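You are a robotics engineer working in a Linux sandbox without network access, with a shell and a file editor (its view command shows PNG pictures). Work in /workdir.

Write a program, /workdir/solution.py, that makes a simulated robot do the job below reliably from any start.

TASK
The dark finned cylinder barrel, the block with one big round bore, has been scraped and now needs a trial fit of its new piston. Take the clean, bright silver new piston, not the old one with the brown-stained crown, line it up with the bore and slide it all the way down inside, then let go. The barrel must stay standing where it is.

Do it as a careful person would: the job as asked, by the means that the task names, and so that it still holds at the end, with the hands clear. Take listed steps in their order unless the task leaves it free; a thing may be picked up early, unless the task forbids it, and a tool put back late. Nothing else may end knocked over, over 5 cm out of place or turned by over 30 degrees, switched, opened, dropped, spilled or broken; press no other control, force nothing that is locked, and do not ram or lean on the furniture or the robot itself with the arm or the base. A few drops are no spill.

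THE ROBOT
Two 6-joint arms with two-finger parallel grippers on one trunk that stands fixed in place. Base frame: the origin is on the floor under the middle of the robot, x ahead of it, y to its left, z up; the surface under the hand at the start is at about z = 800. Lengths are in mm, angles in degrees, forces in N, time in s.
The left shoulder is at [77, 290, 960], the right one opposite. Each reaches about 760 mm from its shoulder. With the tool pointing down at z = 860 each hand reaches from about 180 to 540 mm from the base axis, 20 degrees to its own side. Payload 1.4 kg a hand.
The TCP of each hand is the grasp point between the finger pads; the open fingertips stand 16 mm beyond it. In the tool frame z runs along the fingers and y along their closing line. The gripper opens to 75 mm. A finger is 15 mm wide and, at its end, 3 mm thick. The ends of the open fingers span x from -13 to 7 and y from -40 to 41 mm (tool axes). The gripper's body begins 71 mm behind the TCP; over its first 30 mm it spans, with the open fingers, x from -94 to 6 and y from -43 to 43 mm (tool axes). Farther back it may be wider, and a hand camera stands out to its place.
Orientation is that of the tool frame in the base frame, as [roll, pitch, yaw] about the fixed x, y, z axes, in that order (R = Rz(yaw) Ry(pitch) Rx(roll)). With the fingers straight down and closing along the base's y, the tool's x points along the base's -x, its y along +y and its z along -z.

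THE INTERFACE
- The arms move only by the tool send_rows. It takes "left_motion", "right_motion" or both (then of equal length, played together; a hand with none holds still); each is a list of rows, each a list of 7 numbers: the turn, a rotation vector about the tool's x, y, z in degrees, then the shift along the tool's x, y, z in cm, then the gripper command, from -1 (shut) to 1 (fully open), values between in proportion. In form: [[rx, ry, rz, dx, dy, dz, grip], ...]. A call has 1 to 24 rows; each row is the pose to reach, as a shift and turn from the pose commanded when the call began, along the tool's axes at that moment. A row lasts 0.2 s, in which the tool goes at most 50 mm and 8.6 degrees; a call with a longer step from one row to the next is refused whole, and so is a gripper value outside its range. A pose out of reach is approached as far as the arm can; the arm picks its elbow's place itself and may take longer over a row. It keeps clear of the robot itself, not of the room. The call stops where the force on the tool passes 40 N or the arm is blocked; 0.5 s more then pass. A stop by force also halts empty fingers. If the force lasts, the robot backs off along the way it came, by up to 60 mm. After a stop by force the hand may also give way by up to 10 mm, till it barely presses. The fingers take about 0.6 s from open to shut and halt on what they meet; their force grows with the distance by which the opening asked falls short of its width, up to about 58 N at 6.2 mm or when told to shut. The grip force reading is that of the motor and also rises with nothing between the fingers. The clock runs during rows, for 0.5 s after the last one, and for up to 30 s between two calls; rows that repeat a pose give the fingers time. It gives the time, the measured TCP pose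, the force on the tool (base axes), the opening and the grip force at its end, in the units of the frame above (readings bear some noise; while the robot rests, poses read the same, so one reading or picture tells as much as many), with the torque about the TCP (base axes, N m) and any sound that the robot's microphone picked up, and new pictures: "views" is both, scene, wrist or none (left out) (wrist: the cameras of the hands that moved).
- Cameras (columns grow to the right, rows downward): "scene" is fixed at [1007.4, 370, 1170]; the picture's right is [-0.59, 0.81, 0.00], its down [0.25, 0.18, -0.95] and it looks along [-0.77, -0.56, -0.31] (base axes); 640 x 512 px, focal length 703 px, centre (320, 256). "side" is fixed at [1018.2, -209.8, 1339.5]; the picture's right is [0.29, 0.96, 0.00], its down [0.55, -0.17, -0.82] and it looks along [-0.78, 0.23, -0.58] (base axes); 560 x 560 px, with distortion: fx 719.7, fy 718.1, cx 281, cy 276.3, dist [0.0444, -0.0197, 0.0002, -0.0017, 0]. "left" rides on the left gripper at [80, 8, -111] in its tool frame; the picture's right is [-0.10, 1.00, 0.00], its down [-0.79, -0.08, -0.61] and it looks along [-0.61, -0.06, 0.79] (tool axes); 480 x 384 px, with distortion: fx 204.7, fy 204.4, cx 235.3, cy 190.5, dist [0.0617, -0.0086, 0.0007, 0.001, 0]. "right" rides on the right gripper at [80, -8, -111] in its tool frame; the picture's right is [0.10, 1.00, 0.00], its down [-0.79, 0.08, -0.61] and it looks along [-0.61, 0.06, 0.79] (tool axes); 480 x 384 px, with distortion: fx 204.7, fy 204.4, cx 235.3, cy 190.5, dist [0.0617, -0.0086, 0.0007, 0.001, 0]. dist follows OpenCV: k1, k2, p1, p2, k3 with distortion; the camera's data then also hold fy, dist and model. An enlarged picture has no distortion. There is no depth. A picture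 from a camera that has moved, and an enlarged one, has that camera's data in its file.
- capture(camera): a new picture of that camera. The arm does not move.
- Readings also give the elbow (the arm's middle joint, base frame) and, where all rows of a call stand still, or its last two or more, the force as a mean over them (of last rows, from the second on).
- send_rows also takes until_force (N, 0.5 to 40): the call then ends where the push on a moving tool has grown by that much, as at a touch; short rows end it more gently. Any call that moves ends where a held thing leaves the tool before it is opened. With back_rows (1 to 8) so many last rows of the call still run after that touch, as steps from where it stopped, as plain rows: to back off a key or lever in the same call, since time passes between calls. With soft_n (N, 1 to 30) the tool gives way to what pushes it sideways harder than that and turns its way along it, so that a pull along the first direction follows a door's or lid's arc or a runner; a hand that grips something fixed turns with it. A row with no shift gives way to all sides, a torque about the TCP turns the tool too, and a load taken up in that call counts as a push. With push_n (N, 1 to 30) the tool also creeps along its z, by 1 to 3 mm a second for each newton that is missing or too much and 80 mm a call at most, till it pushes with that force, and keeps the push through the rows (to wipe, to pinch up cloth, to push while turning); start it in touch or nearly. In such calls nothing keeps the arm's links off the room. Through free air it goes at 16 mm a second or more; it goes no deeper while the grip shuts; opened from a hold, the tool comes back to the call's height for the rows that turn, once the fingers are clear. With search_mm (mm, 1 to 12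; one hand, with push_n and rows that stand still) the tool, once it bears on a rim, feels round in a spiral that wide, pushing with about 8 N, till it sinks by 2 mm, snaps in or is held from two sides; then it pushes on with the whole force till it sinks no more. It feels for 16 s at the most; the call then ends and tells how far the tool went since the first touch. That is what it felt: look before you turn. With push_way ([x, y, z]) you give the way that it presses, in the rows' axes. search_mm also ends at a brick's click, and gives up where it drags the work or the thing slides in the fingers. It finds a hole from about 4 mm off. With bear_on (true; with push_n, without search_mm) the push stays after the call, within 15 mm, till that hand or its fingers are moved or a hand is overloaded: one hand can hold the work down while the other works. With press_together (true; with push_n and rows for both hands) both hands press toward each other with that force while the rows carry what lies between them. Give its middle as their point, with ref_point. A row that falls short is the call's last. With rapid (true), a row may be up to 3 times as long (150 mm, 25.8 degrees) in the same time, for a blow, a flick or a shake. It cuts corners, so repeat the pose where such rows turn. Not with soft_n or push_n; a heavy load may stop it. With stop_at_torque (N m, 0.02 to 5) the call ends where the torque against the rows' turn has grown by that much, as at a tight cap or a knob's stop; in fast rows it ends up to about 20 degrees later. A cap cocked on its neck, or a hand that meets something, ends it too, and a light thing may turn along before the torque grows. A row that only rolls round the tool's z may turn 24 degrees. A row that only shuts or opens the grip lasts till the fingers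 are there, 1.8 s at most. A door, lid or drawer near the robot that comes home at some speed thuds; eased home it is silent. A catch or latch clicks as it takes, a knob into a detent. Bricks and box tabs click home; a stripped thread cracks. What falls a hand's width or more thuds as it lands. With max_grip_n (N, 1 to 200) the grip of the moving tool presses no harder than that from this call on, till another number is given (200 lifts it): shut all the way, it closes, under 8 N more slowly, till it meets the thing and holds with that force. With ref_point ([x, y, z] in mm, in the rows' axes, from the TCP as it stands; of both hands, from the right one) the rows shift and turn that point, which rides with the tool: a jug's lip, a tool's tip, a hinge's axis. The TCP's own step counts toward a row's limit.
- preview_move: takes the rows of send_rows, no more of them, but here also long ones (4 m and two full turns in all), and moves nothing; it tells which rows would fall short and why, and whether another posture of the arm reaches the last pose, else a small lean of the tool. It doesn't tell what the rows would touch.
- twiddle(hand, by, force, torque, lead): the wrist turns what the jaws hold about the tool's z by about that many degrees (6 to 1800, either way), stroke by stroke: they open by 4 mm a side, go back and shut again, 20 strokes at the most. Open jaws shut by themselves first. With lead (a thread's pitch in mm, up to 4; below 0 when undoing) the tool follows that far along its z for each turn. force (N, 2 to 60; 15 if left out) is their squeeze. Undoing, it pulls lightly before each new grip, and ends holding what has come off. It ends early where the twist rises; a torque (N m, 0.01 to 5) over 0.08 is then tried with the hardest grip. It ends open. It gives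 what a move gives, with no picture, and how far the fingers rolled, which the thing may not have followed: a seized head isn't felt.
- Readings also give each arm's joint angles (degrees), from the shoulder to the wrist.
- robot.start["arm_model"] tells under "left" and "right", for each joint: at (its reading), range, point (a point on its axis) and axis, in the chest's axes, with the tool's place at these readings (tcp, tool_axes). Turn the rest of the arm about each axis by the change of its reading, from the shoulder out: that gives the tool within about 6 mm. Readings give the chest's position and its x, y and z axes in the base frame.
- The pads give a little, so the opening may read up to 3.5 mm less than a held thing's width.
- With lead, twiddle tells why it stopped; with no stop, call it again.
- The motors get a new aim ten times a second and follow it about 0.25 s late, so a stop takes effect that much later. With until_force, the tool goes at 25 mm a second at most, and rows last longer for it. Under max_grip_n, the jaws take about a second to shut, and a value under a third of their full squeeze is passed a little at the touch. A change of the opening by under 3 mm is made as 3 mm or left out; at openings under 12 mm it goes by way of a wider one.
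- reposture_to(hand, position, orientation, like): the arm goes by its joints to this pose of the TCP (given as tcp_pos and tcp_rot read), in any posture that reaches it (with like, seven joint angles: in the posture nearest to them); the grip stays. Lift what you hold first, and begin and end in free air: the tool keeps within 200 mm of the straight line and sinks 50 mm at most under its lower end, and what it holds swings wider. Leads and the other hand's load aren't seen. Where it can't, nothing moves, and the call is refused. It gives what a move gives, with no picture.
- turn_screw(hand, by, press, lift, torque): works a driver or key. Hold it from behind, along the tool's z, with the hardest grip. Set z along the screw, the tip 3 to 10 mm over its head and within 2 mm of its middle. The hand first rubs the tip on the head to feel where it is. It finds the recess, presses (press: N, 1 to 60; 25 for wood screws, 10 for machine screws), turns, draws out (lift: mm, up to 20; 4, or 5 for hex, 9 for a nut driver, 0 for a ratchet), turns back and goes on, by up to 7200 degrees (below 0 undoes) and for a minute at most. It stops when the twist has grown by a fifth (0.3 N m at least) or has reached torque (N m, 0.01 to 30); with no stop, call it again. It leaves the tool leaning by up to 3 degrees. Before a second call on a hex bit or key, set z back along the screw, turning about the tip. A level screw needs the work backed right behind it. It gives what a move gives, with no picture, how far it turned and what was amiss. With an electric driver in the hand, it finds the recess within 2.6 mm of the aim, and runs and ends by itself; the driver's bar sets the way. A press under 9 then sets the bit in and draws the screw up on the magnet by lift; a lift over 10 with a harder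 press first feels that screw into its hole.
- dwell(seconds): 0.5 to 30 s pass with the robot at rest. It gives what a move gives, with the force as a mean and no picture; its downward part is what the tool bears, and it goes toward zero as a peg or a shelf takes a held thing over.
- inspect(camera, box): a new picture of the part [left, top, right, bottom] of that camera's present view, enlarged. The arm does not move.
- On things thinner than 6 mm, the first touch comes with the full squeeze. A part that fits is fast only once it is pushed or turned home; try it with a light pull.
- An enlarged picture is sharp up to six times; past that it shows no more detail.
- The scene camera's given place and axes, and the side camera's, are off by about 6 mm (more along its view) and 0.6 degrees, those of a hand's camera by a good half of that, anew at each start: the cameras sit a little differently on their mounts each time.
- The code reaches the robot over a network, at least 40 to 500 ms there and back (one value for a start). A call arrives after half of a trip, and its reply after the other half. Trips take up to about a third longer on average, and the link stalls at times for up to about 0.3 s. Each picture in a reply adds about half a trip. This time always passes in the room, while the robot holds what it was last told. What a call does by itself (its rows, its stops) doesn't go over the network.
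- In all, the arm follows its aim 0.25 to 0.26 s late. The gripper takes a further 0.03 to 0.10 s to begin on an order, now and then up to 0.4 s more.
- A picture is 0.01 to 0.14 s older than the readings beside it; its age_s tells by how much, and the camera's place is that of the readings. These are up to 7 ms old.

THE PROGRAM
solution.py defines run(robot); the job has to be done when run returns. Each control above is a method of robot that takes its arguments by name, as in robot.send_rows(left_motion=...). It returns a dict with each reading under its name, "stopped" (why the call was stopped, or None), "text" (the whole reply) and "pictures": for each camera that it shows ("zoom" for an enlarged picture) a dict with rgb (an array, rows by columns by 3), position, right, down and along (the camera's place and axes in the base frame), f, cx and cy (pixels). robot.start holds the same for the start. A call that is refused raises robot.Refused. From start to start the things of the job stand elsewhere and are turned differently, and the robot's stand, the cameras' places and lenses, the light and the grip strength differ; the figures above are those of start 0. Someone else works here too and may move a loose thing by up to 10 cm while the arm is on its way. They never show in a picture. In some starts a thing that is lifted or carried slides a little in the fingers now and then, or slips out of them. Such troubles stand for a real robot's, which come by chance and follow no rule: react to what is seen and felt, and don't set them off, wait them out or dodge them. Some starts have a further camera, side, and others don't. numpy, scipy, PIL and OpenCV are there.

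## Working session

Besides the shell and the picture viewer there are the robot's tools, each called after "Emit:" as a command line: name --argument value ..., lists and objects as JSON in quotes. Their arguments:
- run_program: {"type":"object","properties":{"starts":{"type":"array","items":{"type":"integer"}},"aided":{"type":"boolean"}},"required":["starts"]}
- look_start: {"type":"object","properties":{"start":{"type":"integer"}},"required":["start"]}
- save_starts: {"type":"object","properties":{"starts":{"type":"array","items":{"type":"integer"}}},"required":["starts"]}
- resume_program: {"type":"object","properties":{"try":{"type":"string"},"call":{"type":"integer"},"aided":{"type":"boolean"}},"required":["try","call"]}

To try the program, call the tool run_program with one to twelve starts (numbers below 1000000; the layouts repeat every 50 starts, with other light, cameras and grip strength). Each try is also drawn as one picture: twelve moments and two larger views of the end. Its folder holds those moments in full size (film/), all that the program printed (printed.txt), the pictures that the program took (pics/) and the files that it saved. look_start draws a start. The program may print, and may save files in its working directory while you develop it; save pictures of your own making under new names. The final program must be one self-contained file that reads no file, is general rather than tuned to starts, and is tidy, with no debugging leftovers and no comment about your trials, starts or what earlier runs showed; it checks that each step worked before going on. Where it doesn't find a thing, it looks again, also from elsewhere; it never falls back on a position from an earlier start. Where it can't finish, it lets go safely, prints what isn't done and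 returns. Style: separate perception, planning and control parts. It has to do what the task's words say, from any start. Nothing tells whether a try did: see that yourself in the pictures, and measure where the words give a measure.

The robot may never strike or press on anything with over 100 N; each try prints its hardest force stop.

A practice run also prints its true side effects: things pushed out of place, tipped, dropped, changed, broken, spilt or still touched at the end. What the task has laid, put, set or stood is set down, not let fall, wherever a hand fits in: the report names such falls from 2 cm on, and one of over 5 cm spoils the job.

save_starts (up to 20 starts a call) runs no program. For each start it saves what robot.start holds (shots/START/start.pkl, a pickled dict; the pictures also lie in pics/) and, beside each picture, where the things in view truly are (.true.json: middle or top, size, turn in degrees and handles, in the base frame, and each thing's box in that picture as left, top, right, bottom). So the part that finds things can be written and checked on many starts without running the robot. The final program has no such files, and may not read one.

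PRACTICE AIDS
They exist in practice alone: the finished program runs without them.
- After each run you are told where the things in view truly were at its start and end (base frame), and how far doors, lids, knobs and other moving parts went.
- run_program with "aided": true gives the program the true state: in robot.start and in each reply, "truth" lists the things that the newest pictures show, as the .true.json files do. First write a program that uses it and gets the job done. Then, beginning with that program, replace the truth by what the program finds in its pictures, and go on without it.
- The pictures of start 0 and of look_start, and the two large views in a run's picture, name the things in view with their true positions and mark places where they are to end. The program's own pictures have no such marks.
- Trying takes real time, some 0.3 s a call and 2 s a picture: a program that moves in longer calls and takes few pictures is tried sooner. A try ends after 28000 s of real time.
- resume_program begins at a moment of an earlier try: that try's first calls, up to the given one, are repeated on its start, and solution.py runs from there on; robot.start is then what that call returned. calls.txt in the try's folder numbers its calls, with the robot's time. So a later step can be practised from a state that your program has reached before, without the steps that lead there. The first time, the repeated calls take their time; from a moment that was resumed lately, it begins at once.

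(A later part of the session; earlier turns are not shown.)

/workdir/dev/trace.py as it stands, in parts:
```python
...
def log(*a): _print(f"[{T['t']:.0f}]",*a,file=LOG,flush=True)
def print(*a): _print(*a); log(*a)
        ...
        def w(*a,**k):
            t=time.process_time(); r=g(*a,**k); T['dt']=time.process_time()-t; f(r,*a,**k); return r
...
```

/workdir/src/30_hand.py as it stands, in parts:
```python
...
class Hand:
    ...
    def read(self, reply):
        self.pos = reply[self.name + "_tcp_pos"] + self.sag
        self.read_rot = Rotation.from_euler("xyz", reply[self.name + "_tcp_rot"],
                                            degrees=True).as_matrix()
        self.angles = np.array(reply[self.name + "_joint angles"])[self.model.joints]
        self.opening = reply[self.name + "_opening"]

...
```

Emit:
run_program --starts '[39,83,33,74,55,75,76,28]'

```text
start 39: the program ran to its end; ended at 626 s after 343 calls; force stops 0; side effects: barrel was pushed out of place; picture: runs/069_start39/film.png
truly, at the start (base frame, mm): new piston middle [620.0, -40.0, 820.0], turned -125.0 degrees; cylinder bore top [491.0, 210.0, 800.0], turned -171.0 degrees; dowel pin middle [458.0, 197.0, 888.0], turned 159.0 degrees; cylinder barrel middle [486.0, 202.0, 844.0], turned 159.0 degrees; dowel pin middle [524.0, 223.0, 888.0], turned 159.0 degrees
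truly, at the end (base frame, mm): new piston middle [736.0, 16.0, 820.0], turned -126.0 degrees; cylinder bore top [459.0, 214.0, 800.0], turned 119.0 degrees; dowel pin middle [435.0, 240.0, 888.0], turned 89.0 degrees; cylinder barrel middle [449.0, 216.0, 844.0], turned 89.0 degrees; dowel pin middle [483.0, 187.0, 888.0], turned 89.0 degrees
r 599.3617660601609
r 612.8562994721794
r 628.5332905308549
r 643.2525108017464
r 658.6460011045779
r 672.8403415648493
r 686.8749459276755
r 703.5234768988389
r 717.6287240607195
r 726.1010184721309
Setback: the hand does not come to rest at the piston.
Setback: the fingers do not reach round the piston.
Setback: the fingers do not reach round the piston.
Setback: the hand does not come to rest at the piston.
Setback: the hand does not come to rest at the piston.
Setback: the hand does not come to rest at the piston.
Setback: the hand does not come to rest at the piston.
Setback: the fingers do not reach round the piston.
Setback: the fingers do not reach round the piston.
Setback: the fingers do not reach round the piston.
Not done: the new piston is not in the bore.

start 83: the program ran to its end; ended at 261 s after 118 calls; force stops 0; side effects: none; picture: runs/069_start83/film.png
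truly, at the start (base frame, mm): new piston middle [721.0, -1.0, 820.0], turned -106.0 degrees; dowel pin middle [605.0, 220.0, 888.0], turned 52.0 degrees; dowel pin middle [611.0, 148.0, 888.0], turned 53.0 degrees; cylinder barrel middle [602.0, 191.0, 844.0], turned 52.0 degrees
truly, at the end (base frame, mm): new piston middle [608.0, 184.0, 820.0], turned -86.0 degrees; cylinder bore top [608.0, 184.0, 800.0], turned 82.0 degrees; dowel pin middle [605.0, 220.0, 888.0], turned 52.0 degrees; cylinder barrel middle [602.0, 191.0, 844.0], turned 52.0 degrees
r 705.1737084503125
r 718.3018640839873
r 726.5146168324566
Done: the new piston is down in the bore, and the hands are clear.

start 33: the program ran to its end; ended at 232 s after 110 calls; force stops 0; side effects: none; picture: runs/069_start33/film.png
truly, at the start (base frame, mm): new piston middle [721.0, -1.0, 820.0], turned -106.0 degrees; cylinder bore top [608.0, 184.0, 800.0], turned 82.0 degrees; dowel pin middle [605.0, 220.0, 888.0], turned 52.0 degrees; dowel pin middle [611.0, 148.0, 888.0], turned 53.0 degrees; cylinder barrel middle [602.0, 191.0, 844.0], turned 52.0 degrees
truly, at the end (base frame, mm): new piston middle [608.0, 184.0, 820.0], turned -103.0 degrees; cylinder bore top [608.0, 184.0, 800.0], turned 82.0 degrees; dowel pin middle [605.0, 220.0, 888.0], turned 52.0 degrees; cylinder barrel middle [602.0, 191.0, 844.0], turned 52.0 degrees
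r 708.0609168956206
r 722.19258318021
r 726.2668382754682
Done: the new piston is down in the bore, and the hands are clear.

start 74: the program ran to its end; ended at 364 s after 179 calls; force stops 0; side effects: none; picture: runs/069_start74/film.png
truly, at the start (base frame, mm): new piston middle [719.0, -67.0, 820.0], turned 18.0 degrees; cylinder bore top [643.0, 74.0, 800.0], turned -69.0 degrees; dowel pin middle [623.0, 104.0, 888.0], turned -99.0 degrees; cylinder barrel middle [652.0, 70.0, 844.0], turned -99.0 degrees; dowel pin middle [663.0, 44.0, 888.0], turned -99.0 degrees
truly, at the end (base frame, mm): new piston middle [818.0, -62.0, 820.0], turned 20.0 degrees; cylinder bore top [643.0, 74.0, 800.0], turned -69.0 degrees
Setback: the piston is not where it was seen.
Setback: the piston or the barrel is out of reach.
Setback: the piston or the barrel is out of reach.
Setback: the piston or the barrel is out of reach.
Setback: the piston or the barrel is out of reach.
Setback: the piston or the barrel is out of reach.
Setback: the piston or the barrel is out of reach.
Setback: the piston or the barrel is out of reach.
Setback: the piston or the barrel is out of reach.
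Setback: the piston or the barrel is out of reach.
Setback: the piston or the barrel is out of reach.
Not done: the new piston is not in the bore.

start 55: the program ran to its end; ended at 194 s after 99 calls; force stops 0; side effects: none; picture: runs/069_start55/film.png
truly, at the start (base frame, mm): new piston middle [716.0, -42.0, 820.0], turned -90.0 degrees; cylinder bore top [528.0, 100.0, 800.0], turned 92.0 degrees; dowel pin middle [519.0, 135.0, 888.0], turned 62.0 degrees; cylinder barrel middle [520.0, 106.0, 844.0], turned 62.0 degrees; dowel pin middle [537.0, 65.0, 888.0], turned 62.0 degrees
truly, at the end (base frame, mm): new piston middle [528.0, 100.0, 820.0], turned -74.0 degrees; cylinder bore top [528.0, 100.0, 800.0], turned 92.0 degrees; dowel pin middle [519.0, 135.0, 888.0], turned 62.0 degrees
r 689.7934542420339
r 705.7227833145297
r 720.0622038978858
r 726.4487603865762
Done: the new piston is down in the bore, and the hands are clear.

start 75: the program ran to its end; ended at 626 s after 261 calls; force stops 0; side effects: none; picture: runs/069_start75/film.png
truly, at the start (base frame, mm): new piston middle [718.0, -50.0, 820.0], turned -115.0 degrees; cylinder bore top [490.0, 131.0, 800.0], turned 177.0 degrees; dowel pin middle [455.0, 125.0, 888.0], turned 147.0 degrees; cylinder barrel middle [483.0, 124.0, 844.0], turned 147.0 degrees; dowel pin middle [525.0, 136.0, 888.0], turned 147.0 degrees
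truly, at the end (base frame, mm): new piston middle [491.0, 132.0, 900.0], turned -102.0 degrees; cylinder bore top [490.0, 131.0, 800.0], turned 176.0 degrees; dowel pin middle [455.0, 126.0, 888.0], turned 146.0 degrees; cylinder barrel middle [483.0, 124.0, 844.0], turned 146.0 degrees; dowel pin middle [526.0, 136.0, 888.0], turned 146.0 degrees
r 686.2474202199055
r 700.0635061842581
r 714.1333881654497
r 726.0257341863862
Setback: the piston is not where it was seen.
Not done: the new piston has not been seen to go all the way down the bore.

start 76: the program ran to its end; ended at 445 s after 242 calls; force stops 5, the hardest at 40 N; side effects: none; picture: runs/069_start76/film.png
truly, at the start (base frame, mm): new piston middle [684.0, -51.0, 820.0], turned -45.0 degrees; cylinder bore top [630.0, 56.0, 800.0], turned 35.0 degrees; dowel pin middle [606.0, 29.0, 888.0], turned 5.0 degrees; cylinder barrel middle [631.0, 66.0, 844.0], turned 5.0 degrees; dowel pin middle [654.0, 82.0, 888.0], turned 5.0 degrees
truly, at the end (base frame, mm): new piston middle [753.0, -19.0, 820.0], turned -47.0 degrees; cylinder bore top [630.0, 56.0, 800.0], turned 35.0 degrees
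r 652.5297468925314
r 667.1356439014066
r 681.8677087961482
r 696.5152915888897
r 711.2024866937644
r 726.4397733489016
Setback: the hand does not come to rest at the piston.
Setback: the right arm was stopped: stopped in row 2 (right hand): the force on the tool passed its limit at 40 N (the readings are from after the stop); the commanded pose is now the measured one.
Setback: the hand does not come to rest at the piston.
Setback: the right arm was stopped: stopped in row 6 (right hand): the force on the tool passed its limit at 40 N (the readings are from after the stop); the commanded pose is now the measured one.
Setback: the right arm was stopped: stopped in row 2 (right hand): the force on the tool passed its limit at 40 N (the readings are from after the stop); the commanded pose is now the measured one.
Setback: the piston is not where it was seen.
Setback: the right arm was stopped: stopped in row 6 (right hand): the force on the tool passed its limit at 40 N (the readings are from after the stop); the commanded pose is now the measured one.
Setback: the piston is not where it was seen.
Setback: the right arm was stopped: stopped in row 4 (right hand): the arm was blocked; the commanded pose is now the measured one.
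Setback: the right arm was stopped: stopped in row 8 (right hand): the force on the tool passed its limit at 40 N (the readings are from after the stop); the commanded pose is now the measured one.
Not done: the new piston is not in the bore.

start 28: the program ran to its end; ended at 241 s after 111 calls; force stops 0; side effects: none; picture: runs/069_start28/film.png
truly, at the start (base frame, mm): new piston middle [649.0, -181.0, 820.0], turned -13.0 degrees; cylinder bore top [557.0, 53.0, 800.0], turned 65.0 degrees; dowel pin middle [549.0, 18.0, 888.0], turned 35.0 degrees; dowel pin middle [565.0, 88.0, 888.0], turned 35.0 degrees; cylinder barrel middle [553.0, 62.0, 844.0], turned 35.0 degrees
truly, at the end (base frame, mm): new piston middle [557.0, 53.0, 820.0], turned 0.0 degrees; cylinder bore top [557.0, 53.0, 800.0], turned 65.0 degrees
r 671.638676279681
r 684.2969824197293
r 700.1880995756579
r 715.1611060209729
r 727.1431766388916
Done: the new piston is down in the bore, and the hands are clear.
```

View /workdir/runs/069_start75/film.png

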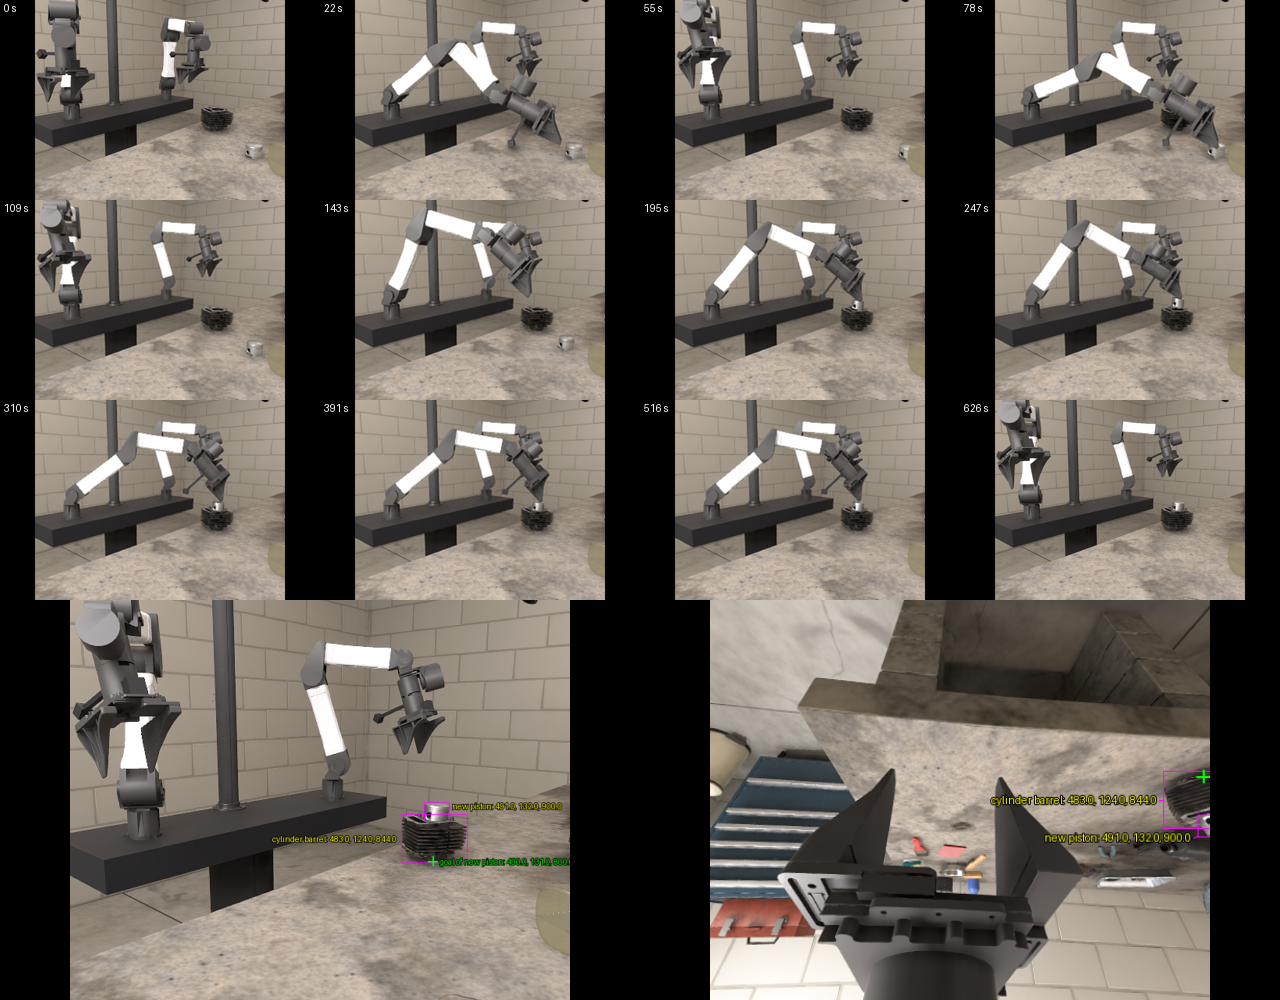

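```bash
cd /workdir && grep -v -E "fingers \[|follow#|lean \[" runs/069_start75/log.txt | cut -c1-200 | awk '/PLAN/{n++} n>=1' | head -170
```

```text
[51] PLAN Plan(hand='right', tilt=65, azimuth=np.float64(21.2633724177421), cost=np.float64(99.13692186619718), relay=array([713.45, -30.  , 800.  ]), shortfall=7.5) [753.45 -30.   838.  ] [489.9 133.
[61]   TRAVEL miss 5.8 [ 1.8 -2.6  4.9] bend 50
[61]   piston#10 [757.6 -26.6 845. ] [-0.6 -1.5] q0.78 moved [4.2 3.4 7. ] clean True el0.51 1.4s
[66]   piston#11 [756.  -32.8 840.6] [-0.3 -0.1] q0.72 moved [-0.1 -2.4  2.6] clean True el0.18 0.8s
[66]   reach short 0.0 off [-41.2 -12.8  56.8] bend 59 0.00s
[69]   piston#12 [756.9 -34.7 838. ] [0.1 0. ] q0.69 moved [ 1.2 -1.7  0. ] clean True el-0.02 0.2s
[69]   reach short 0.0 off [-15.8  -2.3  18.5] bend 44 0.01s
[72]   piston#13 [757.4 -34.7 838.3] [ 0.2 -0. ] q0.58 moved [ 0.5 -0.   0.3] clean True el-0.15 1.8s
[72]   reach short 0.0 off [-1.   0.8  0.4] bend 27 0.00s
[76] opening 0 -> 48.4 at [747.7  -37.6  841.38]
[78]   TRAVEL miss 30.4 [ -5.6  -2.2 -29.8] bend 50
[84] MOVE to [ 0.  0. 25.] t0.0 F0.0 w0 -> [-1.9 -1.3 22.3] [0.4 0.1] bend 60
[84]   piston#14 [712.7 -30.1 863. ] [0.3 0.6] q0.57 moved [-0.3  1.   1.8] clean True el-0.16 2.3s
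[84]   piston#15 [712.7 -30.1 863.2] [0.1 0.5] q0.57 moved [-0.4  1.   1.8] clean True el-0.16 1.5s
[84]   held True [-0.5 -0.1 11.1] [-52.1   0.1] q0.57 open 48.4
[92] MOVE to [ 0.  0. 10.] t0.0 F0.0 w0 -> [ 0.3  0.5 12.9] [-0.6 -0. ] bend 61
[94] MOVE to [0. 0. 3.] t0.0 F0.3 w0 -> [-2.  -0.3  2.3] [0.8 0.1] bend 60
[97] MOVE to [-0.  -0.  -0.7] t0.0 F0.3 w0 -> [-0.6  0.4  0.4] [ 0.6 -0.1] bend 60
[99] MOVE to [-0.  -0.  -2.6] t0.0 F0.3 w0 -> [-0.2 -0.5 -0.5] [0.2 0.1] bend 60
[100] opening 75.0 -> 74.5 at [705.7  -33.4  844.48]
[104]   TRAVEL miss 4.5 [4.3 0.9 1.1] bend 93
[109]   TRAVEL miss 3.8 [-3.3  1.1  1.5] bend 110
[109]   bore#16 [490.2 133.  888.7] [-0.3 -0.2] q0.81 moved [2.7 0.5 0.7] 0.0s
[109] LOCATED the barrel's bore [489.88 133.   888.  ]
[109]   piston#17 [711.2 -27.1 837.7] [-0.1 -0.2] q0.80 moved [ 1.2  0.4 -0.3] clean True el0.74 0.1s
[109] LOCATED the new piston [711.36 -27.03 838.  ]
[109] PLAN Plan(hand='right', tilt=60, azimuth=np.float64(22.72547971765947), cost=np.float64(40.659849128635365), relay=None, shortfall=1.5) [711.36 -27.03 838.  ] [489.88 133.   888.  ] 1.2s
[119]   TRAVEL miss 6.6 [-2.6 -4.2  4.3] bend 70
[119]   piston#18 [713.6 -27.2 834.8] [0.1 0. ] q0.74 moved [ 2.2 -0.2 -3.2] clean True el0.51 0.1s
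[123]   piston#19 [757.8  -5.8 854.4] [3.5 3.9] q0.15 moved [44.  21.4 16.4] clean True el0.01 1.4s
[123] Setback: the piston is not where it was seen.
[127]   TRAVEL miss 17.3 [  2.6   0.4 -17.1] bend 56
[132]   TRAVEL miss 11.0 [-0.2  2.6 10.7] bend 109
[132]   bore#20 [490.2 133.  888.7] [-0.3 -0.2] q0.81 moved [2.7 0.5 0.7] 0.1s
[132] LOCATED the barrel's bore [489.89 133.   888.  ]
[132]   piston#21 [670.1   5.4 837.6] [-0.  -0.2] q0.79 moved [ 0.1  0.4 -0.4] clean True el0.71 0.1s
[132] LOCATED the new piston [670.36   5.41 838.  ]
[132] PLAN Plan(hand='right', tilt=58, azimuth=np.float64(26.569818060611215), cost=np.float64(20.30682096306394), relay=None, shortfall=1.5) [670.36   5.41 838.  ] [489.89 133.   888.  ] 1.3s
[143]   TRAVEL miss 5.4 [-1.4 -4.2  3.1] bend 80
[143]   piston#22 [672.6   5.8 838. ] [-0.  -0.1] q0.70 moved [2.2 0.4 0. ] clean True el0.50 0.2s
[147]   piston#23 [672.2   4.9 839.9] [-0. -0.] q0.73 moved [-0.3 -0.8  1.9] clean True el0.22 0.2s
[147]   reach short 0.0 off [-40.8 -17.9  56.6] bend 78 0.00s
[150]   piston#24 [673.3   3.2 838.6] [-0.1 -0. ] q0.54 moved [ 1.1 -1.6  0.6] clean True el0.04 1.5s
[150]   reach short 0.0 off [-15.3  -4.8  19.2] bend 68 0.00s
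[155]   piston#25 [674.1   2.  837.9] [ 0.2 -0. ] q0.58 moved [ 0.9 -1.2 -0.1] clean True el-0.09 1.5s
[155]   reach short 0.0 off [0.2 2.3 0.2] bend 60 0.00s
[159] opening 0 -> 49.1 at [666.9   -0.9  834.47]
[161]   TRAVEL miss 17.9 [ -2.2  -0.8 -17.7] bend 71
[164]   TRAVEL miss 8.5 [ 0.2 -0.4 -8.5] bend 50
[164]   piston#26 [645.9 -11.3 965.5] [0.9 0.5] q0.50 moved [ -2.7   0.9 -14.4] clean True el0.04 1.3s
[164]   piston#27 [645.8 -11.4 965.7] [0.6 0.4] q0.50 moved [ -2.8   0.8 -14.3] clean True el0.04 1.4s
[164]   held True [ 6.8 -0.  10.9] [-47.6   0.1] q0.50 open 48.7
[171]   TRAVEL miss 3.2 [ 1.9 -2.1  1.6] bend 64
[174]   piston#28 [491.7 132.8 982.8] [1.4 1.1] q0.62 moved [-0.4 -0.7  0.3] clean True el0.05 0.2s
[174]   held True [ 7.1 -0.2 10.1] [-47.2  -0.1] q0.62 open 48.7
[174]   bore#29 [492.4 131.8 889.6] [ 0.2 -0.3] q0.80 moved [ 2.5 -1.2  1.6] 0.0s
[178] MOVE to [-3.  0. 30.] t3.0 F0.0 w0 -> [-4.   0.5 31.1] [3.  0.1] bend 68
[178]   piston#30 [491.2 131.4 957.5] [2.3 2.5] q0.56 moved [ 0.2  0.4 -0.2] clean True el0.05 0.8s
[178]   piston#31 [491.3 131.4 957.4] [2.3 2.6] q0.53 moved [ 0.3  0.5 -0.2] clean True el0.04 1.3s
[178]   held True [ 6.9 -0.1 10.7] [-47.5  -0.1] q0.53 open 48.7
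[178]   bore#32 [492.2 131.2 888.1] [0.  0.1] q0.81 moved [-0.5 -0.   0.1] 0.0s
[183] MOVE to [-3.  0. 17.] t3.0 F0.0 w0 -> [-3.9  0.3 18.2] [3. 0.] bend 71
[183]   piston#33 [490.9 130.8 944.9] [2.1 2.3] q0.56 moved [-0. -0. -0.] clean True el0.04 0.9s
[183]   piston#34 [490.9 130.8 944.9] [2.1 2.3] q0.55 moved [-0. -0. -0.] clean True el0.04 1.3s
[183]   held True [ 6.9 -0.  10.6] [-47.5  -0. ] q0.55 open 48.7
[189] MOVE to [-3.  0.  9.] t3.0 F0.0 w0 -> [-4.2 -0.1  8.3] [ 3.1 -0.2] bend 73
[189]   piston#36 [490.4 131.1 935. ] [2.2 2.2] q0.58 moved [-0. -0. -0.] clean True el0.05 0.9s
[189]   piston#37 [490.3 131.  935.2] [2.2 2.1] q0.56 moved [-0.1 -0.1  0.1] clean True el0.05 1.6s
[189]   held True [ 7.  -0.  10.5] [-47.4  -0. ] q0.56 open 48.7
[195] MOVE to [-3.  0.  0.] t3.2 F0.9 w0 -> [-4.4 -0.5 -1.1] [3.5 0. ] bend 73
[199] MOVE to [2.5 0.  0. ] t2.3 F1.3 w4 -> [-0.4 -1.3 -3.2] [2.9 0.3] bend 73
[201] MOVE to [-0.4 -1.3 -5.2] t0.0 F0.5 w0 -> [ 1.4 -1.2 -2.7] [-0.6 -0. ] bend 80
[204] MOVE to [ 1.4 -1.2 -4.7] t0.0 F0.9 w2 -> [ 1.5 -1.3 -3.2] [-0.2 -0.1] bend 79
[206] MOVE to [ 1.5 -1.3 -5.2] t0.0 F1.3 w3 -> [ 2.  -1.4 -4. ] [-0.   0.3] bend 78
[210] MOVE to [ 2.  -1.4 12. ] t0.0 F0.0 w0 -> [ 2.2 -1.3  9.2] [0.2 0.2] bend 76
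[213] MOVE to [-3.  0. 30.] t3.0 F0.0 w0 -> [-1.8  0.3 31.9] [2.8 0.1] bend 68
[213]   piston#39 [491.9 133.1 958.7] [4.7 4.9] q0.57 moved [0.2 0.1 0.1] clean True el-0.02 1.5s
[213]   piston#40 [492.  133.2 958.7] [4.7 4.9] q0.57 moved [0.3 0.2 0. ] clean True el-0.02 1.6s
[213]   held True [ 6.7 -0.1 10.8] [-49.6   0. ] q0.57 open 48.6
[213]   bore#41 [492.  131.5 887.9] [0.1 0. ] q0.79 moved [ 0.5 -0.5 -0.1] 0.0s
[220] MOVE to [-3.  0. 17.] t3.0 F0.0 w0 -> [-3.4  0.1 12.6] [3.4 0.1] bend 78
[220]   piston#42 [491.5 131.3 939.6] [2.2 2.5] q0.55 moved [-0.1 -0.1  0. ] clean True el-0.02 0.8s
[220]   piston#43 [491.6 131.3 939.6] [2.3 2.5] q0.58 moved [-0.1 -0.  -0. ] clean True el-0.02 1.5s
[220]   held True [ 6.8 -0.1 10.7] [-49.6  -0. ] q0.58 open 48.6
[226] MOVE to [-3.  0.  9.] t3.0 F0.0 w0 -> [-3.4 -0.6  9.5] [ 3.  -0.1] bend 79
[226]   piston#45 [492.6 129.9 937.1] [2.1 2.2] q0.57 moved [-0.1 -0.   0. ] clean True el-0.02 0.9s
[226]   piston#46 [492.6 129.9 937.1] [2.1 2.2] q0.57 moved [-0.1 -0.1  0. ] clean True el-0.02 1.9s
[226]   held True [ 6.8 -0.  10.6] [-49.5   0.1] q0.57 open 48.6
[232] MOVE to [-3.  0.  0.] t3.2 F0.9 w0 -> [-4.  -0.8 -0.8] [3.5 0.1] bend 80
[236] MOVE to [2.5 0.  0. ] t2.3 F1.3 w4 -> [-1.1 -0.2 -2.7] [3.1 0.2] bend 80
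[238] MOVE to [-1.1 -0.2 -4.7] t0.0 F0.5 w0 -> [ 0.3  0.3 -2.3] [-0.4  0.1] bend 86
[241] MOVE to [ 0.3  0.3 -4.3] t0.0 F0.9 w2 -> [ 0.1 -0.  -2.2] [-0.1  0. ] bend 85
[243] MOVE to [ 0.1 -0.  -4.2] t0.0 F1.3 w3 -> [ 0.7 -0.1 -3. ] [-0.1  0.1] bend 85
[247] MOVE to [ 0.7 -0.1 12. ] t0.0 F0.0 w0 -> [-1.   0.4  8.4] [ 0.5 -0.2] bend 83
[250] MOVE to [-3.  0. 30.] t3.0 F0.0 w0 -> [-4.6  0.2 28.3] [ 3.4 -0. ] bend 76
[250]   piston#48 [491.2 130.  955.5] [4.9 4.6] q0.56 moved [ 0.1 -0.   0.2] clean True el-0.08 1.6s
[250]   piston#49 [491.2 130.1 955.6] [4.9 4.7] q0.56 moved [0.1 0.  0.1] clean True el-0.08 2.0s
[250]   held True [ 6.6 -0.1 10.6] [-51.1   0. ] q0.56 open 48.6
[250]   bore#50 [492.6 130.9 888.4] [-0. -0.] q0.76 moved [ 0.1 -0.1 -0.1] 0.0s
[257] MOVE to [-3.  0. 17.] t3.0 F0.0 w0 -> [-1.5  0.7 18.1] [2.8 0. ] bend 83
[257]   piston#51 [492.7 132.3 944.9] [1.8 2.2] q0.51 moved [-0.1  0.  -0. ] clean True el-0.08 1.2s
[257]   piston#52 [492.7 132.4 945. ] [1.8 2.1] q0.50 moved [-0.  0.  0.] clean True el-0.08 1.5s
[257]   held True [ 6.6 -0.  10.6] [-51.1   0.1] q0.50 open 48.6
[264] MOVE to [-3.  0.  9.] t3.0 F0.0 w0 -> [-3.1  0.  10.4] [2.9 0. ] bend 84
[264]   piston#54 [491.8 131.2 937.4] [2.  2.1] q0.53 moved [-0.1 -0.1  0. ] clean True el-0.08 1.0s
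[264]   piston#55 [491.8 131.2 937.5] [2.  2.2] q0.50 moved [-0.1 -0.1  0. ] clean True el-0.08 1.7s
[264]   held True [ 6.6 -0.1 10.5] [-51.1   0.1] q0.50 open 48.6
[269] MOVE to [-3.  0.  0.] t3.2 F0.9 w0 -> [-4.2 -0.9 -1. ] [3.2 0.1] bend 86
[273] MOVE to [2.5 0.  0. ] t2.3 F1.3 w4 -> [-1.1 -1.5 -4.3] [3.1 0.3] bend 85
[276] MOVE to [-1.1 -1.5 -6.3] t0.0 F0.5 w0 -> [-0.8 -1.6 -5.7] [-0.1  0.1] bend 90
[278] MOVE to [-0.8 -1.6 -7.7] t0.0 F0.5 w0 -> [-0.8 -0.7 -6.5] [0.  0.1] bend 90
[281] MOVE to [-0.8 -0.7 -8.5] t0.0 F0.9 w2 -> [-1.  -0.4 -8. ] [-0.2 -0.1] bend 91
[283] MOVE to [ -1.   -0.4 -10. ] t0.0 F0.9 w2 -> [-1.  -0.9 -8.8] [-0.  -0.1] bend 91
[286] MOVE to [ -1.   -0.9 -10.8] t0.0 F1.3 w3 -> [-1.  -1.4 -9.1] [-0.3  0. ] bend 91
[289] opening 57.0 -> 56.6 at [487.   126.1  928.45]
[292]   TRAVEL miss 3.7 [ 1.5  2.4 -2.4] bend 84
[294]   TRAVEL miss 13.7 [-0.2  0.1 13.7] bend 40
[294]   bore#57 [503.3 143.9 868.1] [ 0.4 -2.3] q0.18 moved [ 11.6  12.1 -20.1] 0.8s
[298] opening 0 -> 0.7 at [ 450.3    90.9  1044.45]
[300]    REPLY None ['right hand out of reach, approached as far as the arm can: row 5 (row 5: the arm is stretched; short by 9.0 mm and 0.0 degrees)'] [487.2, 127.7, 1001.6] 0.7
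[300]   TRAVEL miss 10.4 [-4.5 -4.1  8.4] bend 16
[300]   bore#58 [492.9 130.5 887.5] [ 0.3 -0.4] q0.18 moved [ 1.2 -1.3 -0.7] 0.4s
[306] MOVE to [10.  0. 36.] t0.0 F0.0 w0 -> [ 8.6  1.2 34.1] [0.4 0.2] bend 41
[310] MOVE to [10.   0.  26.1] t0.0 F0.3 w0 -> [12.  -0.3 29.7] [-0.7  0.1] bend 45
[314] MOVE to [10.   0.  21.7] t0.0 F0.3 w0 -> [16.5 -0.7 29.3] [-1.9 -0.1] bend 46
[318] MOVE to [10.   0.  21.3] t0.0 F1.1 w0 -> [15.9 -0.1 28.9] [-1.8 -0. ] bend 46
[322] MOVE to [10.   0.  20.9] t0.0 F1.9 w0 -> [13.6  0.1 28.5] [-1.4 -0.1] bend 46
[326] MOVE to [10.  0. 30.] t0.0 F0.0 w0 -> [10.9  0.8 31.3] [-0.3 -0.1] bend 44
[328]   TRAVEL miss 9.2 [ 2.6  1.8 -8.6] bend 54
[330]   TRAVEL miss 7.6 [-1.9 -2.5  6.9] bend 39
[330]   bore#59 [490.6 130.7 887.3] [-0.1 -0.4] q0.19 moved [-1.1 -1.1 -1. ] 0.5s
[332] opening 0 -> 0.7 at [ 448.9    88.1  1036.65]
[334]   TRAVEL miss 5.4 [-1.9 -1.9  4.7] bend 18
[334]   bore#60 [491.7 131.6 887.7] [ 0.2 -0.6] q0.18 moved [ 0.  -0.2 -0.6] 0.5s
[341] MOVE to [ 4. 11. 36.] t0.0 F0.0 w0 -> [ 4.4 11.2 33. ] [ 0.6 -0.2] bend 46
[345] MOVE to [ 4. 11. 25.] t0.0 F0.3 w0 -> [ 7.6 11.3 29.8] [-1.1 -0. ] bend 50
[349] MOVE to [ 4.  11.  21.8] t0.0 F0.3 w0 -> [ 5.5  9.9 29.8] [-0.9  0. ] bend 51
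[353] MOVE to [ 4.  11.  21.8] t0.0 F1.1 w0 -> [ 7.7 10.3 29.6] [-1.6 -0. ] bend 51
[357] MOVE to [ 4.  11.  21.6] t0.0 F1.9 w0 -> [10.3 10.2 28.9] [-2.   0.1] bend 51
[360] MOVE to [ 4. 11. 30.] t0.0 F0.0 w0 -> [ 4.3 11.  33.7] [-0.5  0. ] bend 49
[363]   TRAVEL miss 7.4 [ 3.5  2.8 -5.9] bend 57
[364]   TRAVEL miss 12.6 [-3.6 -1.6 11.9] bend 40
[364]   bore#61 [509.2 150.7 854.7] [8.8 0.1] q0.20 moved [ 17.5  18.9 -33.6] 0.5s
[366] opening 0 -> 0.7 at [ 447.1    89.1  1041.55]
[369]   TRAVEL miss 2.4 [-1.   0.1 -2.1] bend 19
[369]   bore#62 [499.2 138.7 874.4] [ 5.9 -0.6] q0.21 moved [  7.5   6.9 -13.8] 0.6s
[376] MOVE to [  4. -11.  36.] t0.0 F0.0 w0 -> [  4.5 -12.   33.8] [ 0.3 -0. ] bend 45
[380] MOVE to [  4.  -11.   25.8] t0.0 F0.3 w0 -> [  5.8 -11.3  29.9] [-0.7  0.1] bend 49
[383] MOVE to [  4.  -11.   21.9] t0.0 F0.3 w0 -> [  7.7 -11.8  29.7] [-1.3  0. ] bend 50
[387] MOVE to [  4.  -11.   21.7] t0.0 F1.1 w0 -> [  5.9 -11.1  29.4] [-0.9  0. ] bend 50
[391] MOVE to [  4.  -11.   21.4] t0.0 F1.9 w0 -> [  6.1 -12.   28.9] [-0.9  0.1] bend 50
[395] MOVE to [  4. -11.  30.] t0.0 F0.0 w0 -> [  4.4 -11.7  30.6] [-0.   0.1] bend 48
[397]   TRAVEL miss 3.6 [ 2.1  2.4 -1.7] bend 57
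[399]   TRAVEL miss 9.1 [-1.1 -3.4  8.3] bend 39
[399]   bore#63 [485.8 126.2 893.8] [-1.2  1. ] q0.17 moved [-5.9 -5.6  5.5] 0.5s
[401] opening 0 -> 0.7 at [ 449.5    87.4  1037.95]
[403]   TRAVEL miss 0.4 [-0.1  0.4 -0.1] bend 17
[403]   bore#64 [499.6 145.1 869.4] [ 6.7 -1. ] q0.20 moved [  7.8  13.3 -18.9] 0.7s
[410] MOVE to [-3.  0. 36.] t0.0 F0.0 w0 -> [-1.9  1.8 30.2] [ 0.6 -0.1] bend 51
[414] MOVE to [-3.   0.  22.2] t0.0 F0.3 w0 -> [ 1.2  0.2 29.9] [-1.4 -0.1] bend 55
[418] MOVE to [-3.   0.  21.9] t0.0 F1.1 w0 -> [ 2.3 -0.8 29.5] [-1.7 -0.1] bend 55
[422] MOVE to [-3.   0.  21.5] t0.0 F1.9 w0 -> [ 2.6 -1.  29.1] [-1.6 -0. ] bend 55
[426] MOVE to [-3.  0. 30.] t0.0 F0.0 w0 -> [-3.9 -0.2 30.4] [-0. -0.] bend 54
[428]   TRAVEL miss 6.2 [ 2.3  0.4 -5.7] bend 62
[430]   TRAVEL miss 8.1 [-1.3 -1.6  7.8] bend 39
[430]   bore#65 [491.5 133.5 883.3] [2.4 0.5] q0.17 moved [-0.3  1.6 -5. ] 0.5s
[432] opening 0 -> 0.7 at [ 449.3    89.2  1037.55]
[434]   TRAVEL miss 2.1 [-1.2 -0.3  1.7] bend 20
[434]   bore#66 [500.  145.  868.4] [ 7.2 -1.1] q0.21 moved [  8.3  13.2 -19.9] 0.5s
[436]    REPLY None ['right hand out of reach, approached as far as the arm can: row 2 (row 2: the arm is stretched; short by 27.0 mm and 3.0 degrees)'] [486.3, 134.9, 983.8] 0.7
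```

```bash
cd /workdir && cat > dev/t25.py <<'E'
import glob,re,numpy as np
rows=[]
for f in sorted(glob.glob('runs/0[4-9]*/log.txt')):
    L=open(f).read().split('\n')
    held=None; moves=[]; n_enter=0
    for i,l in enumerate(L):
        m=re.search(r'held (?:True |False )?\[(.*?)\] \[(.*?)\]',l)
        if m:
            c=np.array(m.group(1).split(),float); a=np.radians(np.array(m.group(2).split(),float)); a=np.r_[a,-np.sqrt(max(0,1-a@a))]
            held=((c-[5.3,0,16])@a, np.degrees(np.arccos(-a[2])))
        m=re.search(r'MOVE to \[.*?\] t([\d.]+) F([\d.]+) w(-?\d+) -> \[(.*?)\]',l)
        if m:
            moves.append((float(m.group(1)),float(m.group(2)),float(m.group(4).split()[2])))
            n_enter+= m.group(1)=='3.2'
        if 'opening 57.0' in l:
            rest='\n'.join(L[i:]); 
            pokes=len(re.findall(r'opening 0 -> [01]\.',rest))
            sl=[]
            for t,F,z in moves[::-1]:
                if t!=0: break
                sl.append(z)
            rows.append((f.split('/')[1],held[0],held[1],n_enter,sl[::-1],pokes,'Done' in rest))
            break
rows.sort(key=lambda r:r[1])
for r in rows:
    if r[1]<9 or r[5] or r[4][-1]>-14 or r[3]>1: print(f'{r[0]:14} grip {r[1]:5.1f} tilt {r[2]:3.0f} tries {r[3]} pokes {r[5]} {r[6]}',r[4])
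print(len(rows), np.percentile([r[1] for r in rows],[5,10,25,50,75,95]).round(1))
E
python dev/t25.py
```

```text
069_start75    grip   1.3 tilt  63 tries 3 pokes 10 False [-5.7, -6.5, -8.0, -8.8, -9.1]
066_start19    grip   4.4 tilt  60 tries 1 pokes 0 True [-12.1, -13.2, -15.2]
068_start83    grip   7.0 tilt  62 tries 1 pokes 0 True [-5.8, -7.7, -10.2, -11.6, -13.1, -13.7, -15.1]
067_start75    grip   7.2 tilt  60 tries 1 pokes 1 True [-6.9, -8.5, -9.6, -11.1, -13.0, -13.8, -15.7]
045_start16    grip   7.5 tilt  45 tries 1 pokes 0 True [-6.7, -11.2, -14.1]
045_start19    grip   8.3 tilt  59 tries 1 pokes 0 True [-9.3, -10.4, -11.7, -12.7, -13.4, -15.7]
066_start38    grip   8.9 tilt  62 tries 1 pokes 0 True [-9.1, -10.6, -11.1, -12.6, -13.4, -15.1]
067_start76    grip   9.7 tilt  58 tries 1 pokes 1 True [-8.9, -9.1, -9.1, -9.5]
067_start55    grip  13.5 tilt  60 tries 1 pokes 1 True [-9.3, -10.8, -12.4, -12.7, -14.4]
046_start30    grip  14.1 tilt  58 tries 1 pokes 3 True [-8.8, -11.8, -13.4, -13.6, -15.2]
046_start28    grip  15.3 tilt  54 tries 1 pokes 0 True [-8.4, -10.9, -11.3, -12.0, -12.8]
045_start3     grip  15.4 tilt  46 tries 1 pokes 1 True [-5.8, -7.2, -8.3, -10.9, -13.6, -14.8]
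062_start31    grip  15.8 tilt  61 tries 1 pokes 1 True [-5.2, -6.9, -8.7, -10.8, -12.1, -12.8, -14.4]
053_start47    grip  17.6 tilt  46 tries 1 pokes 1 True [-6.6, -9.2, -12.0, -14.8]
81 [ 7.5  9.3 13.6 14.9 15.9 17.7]
```

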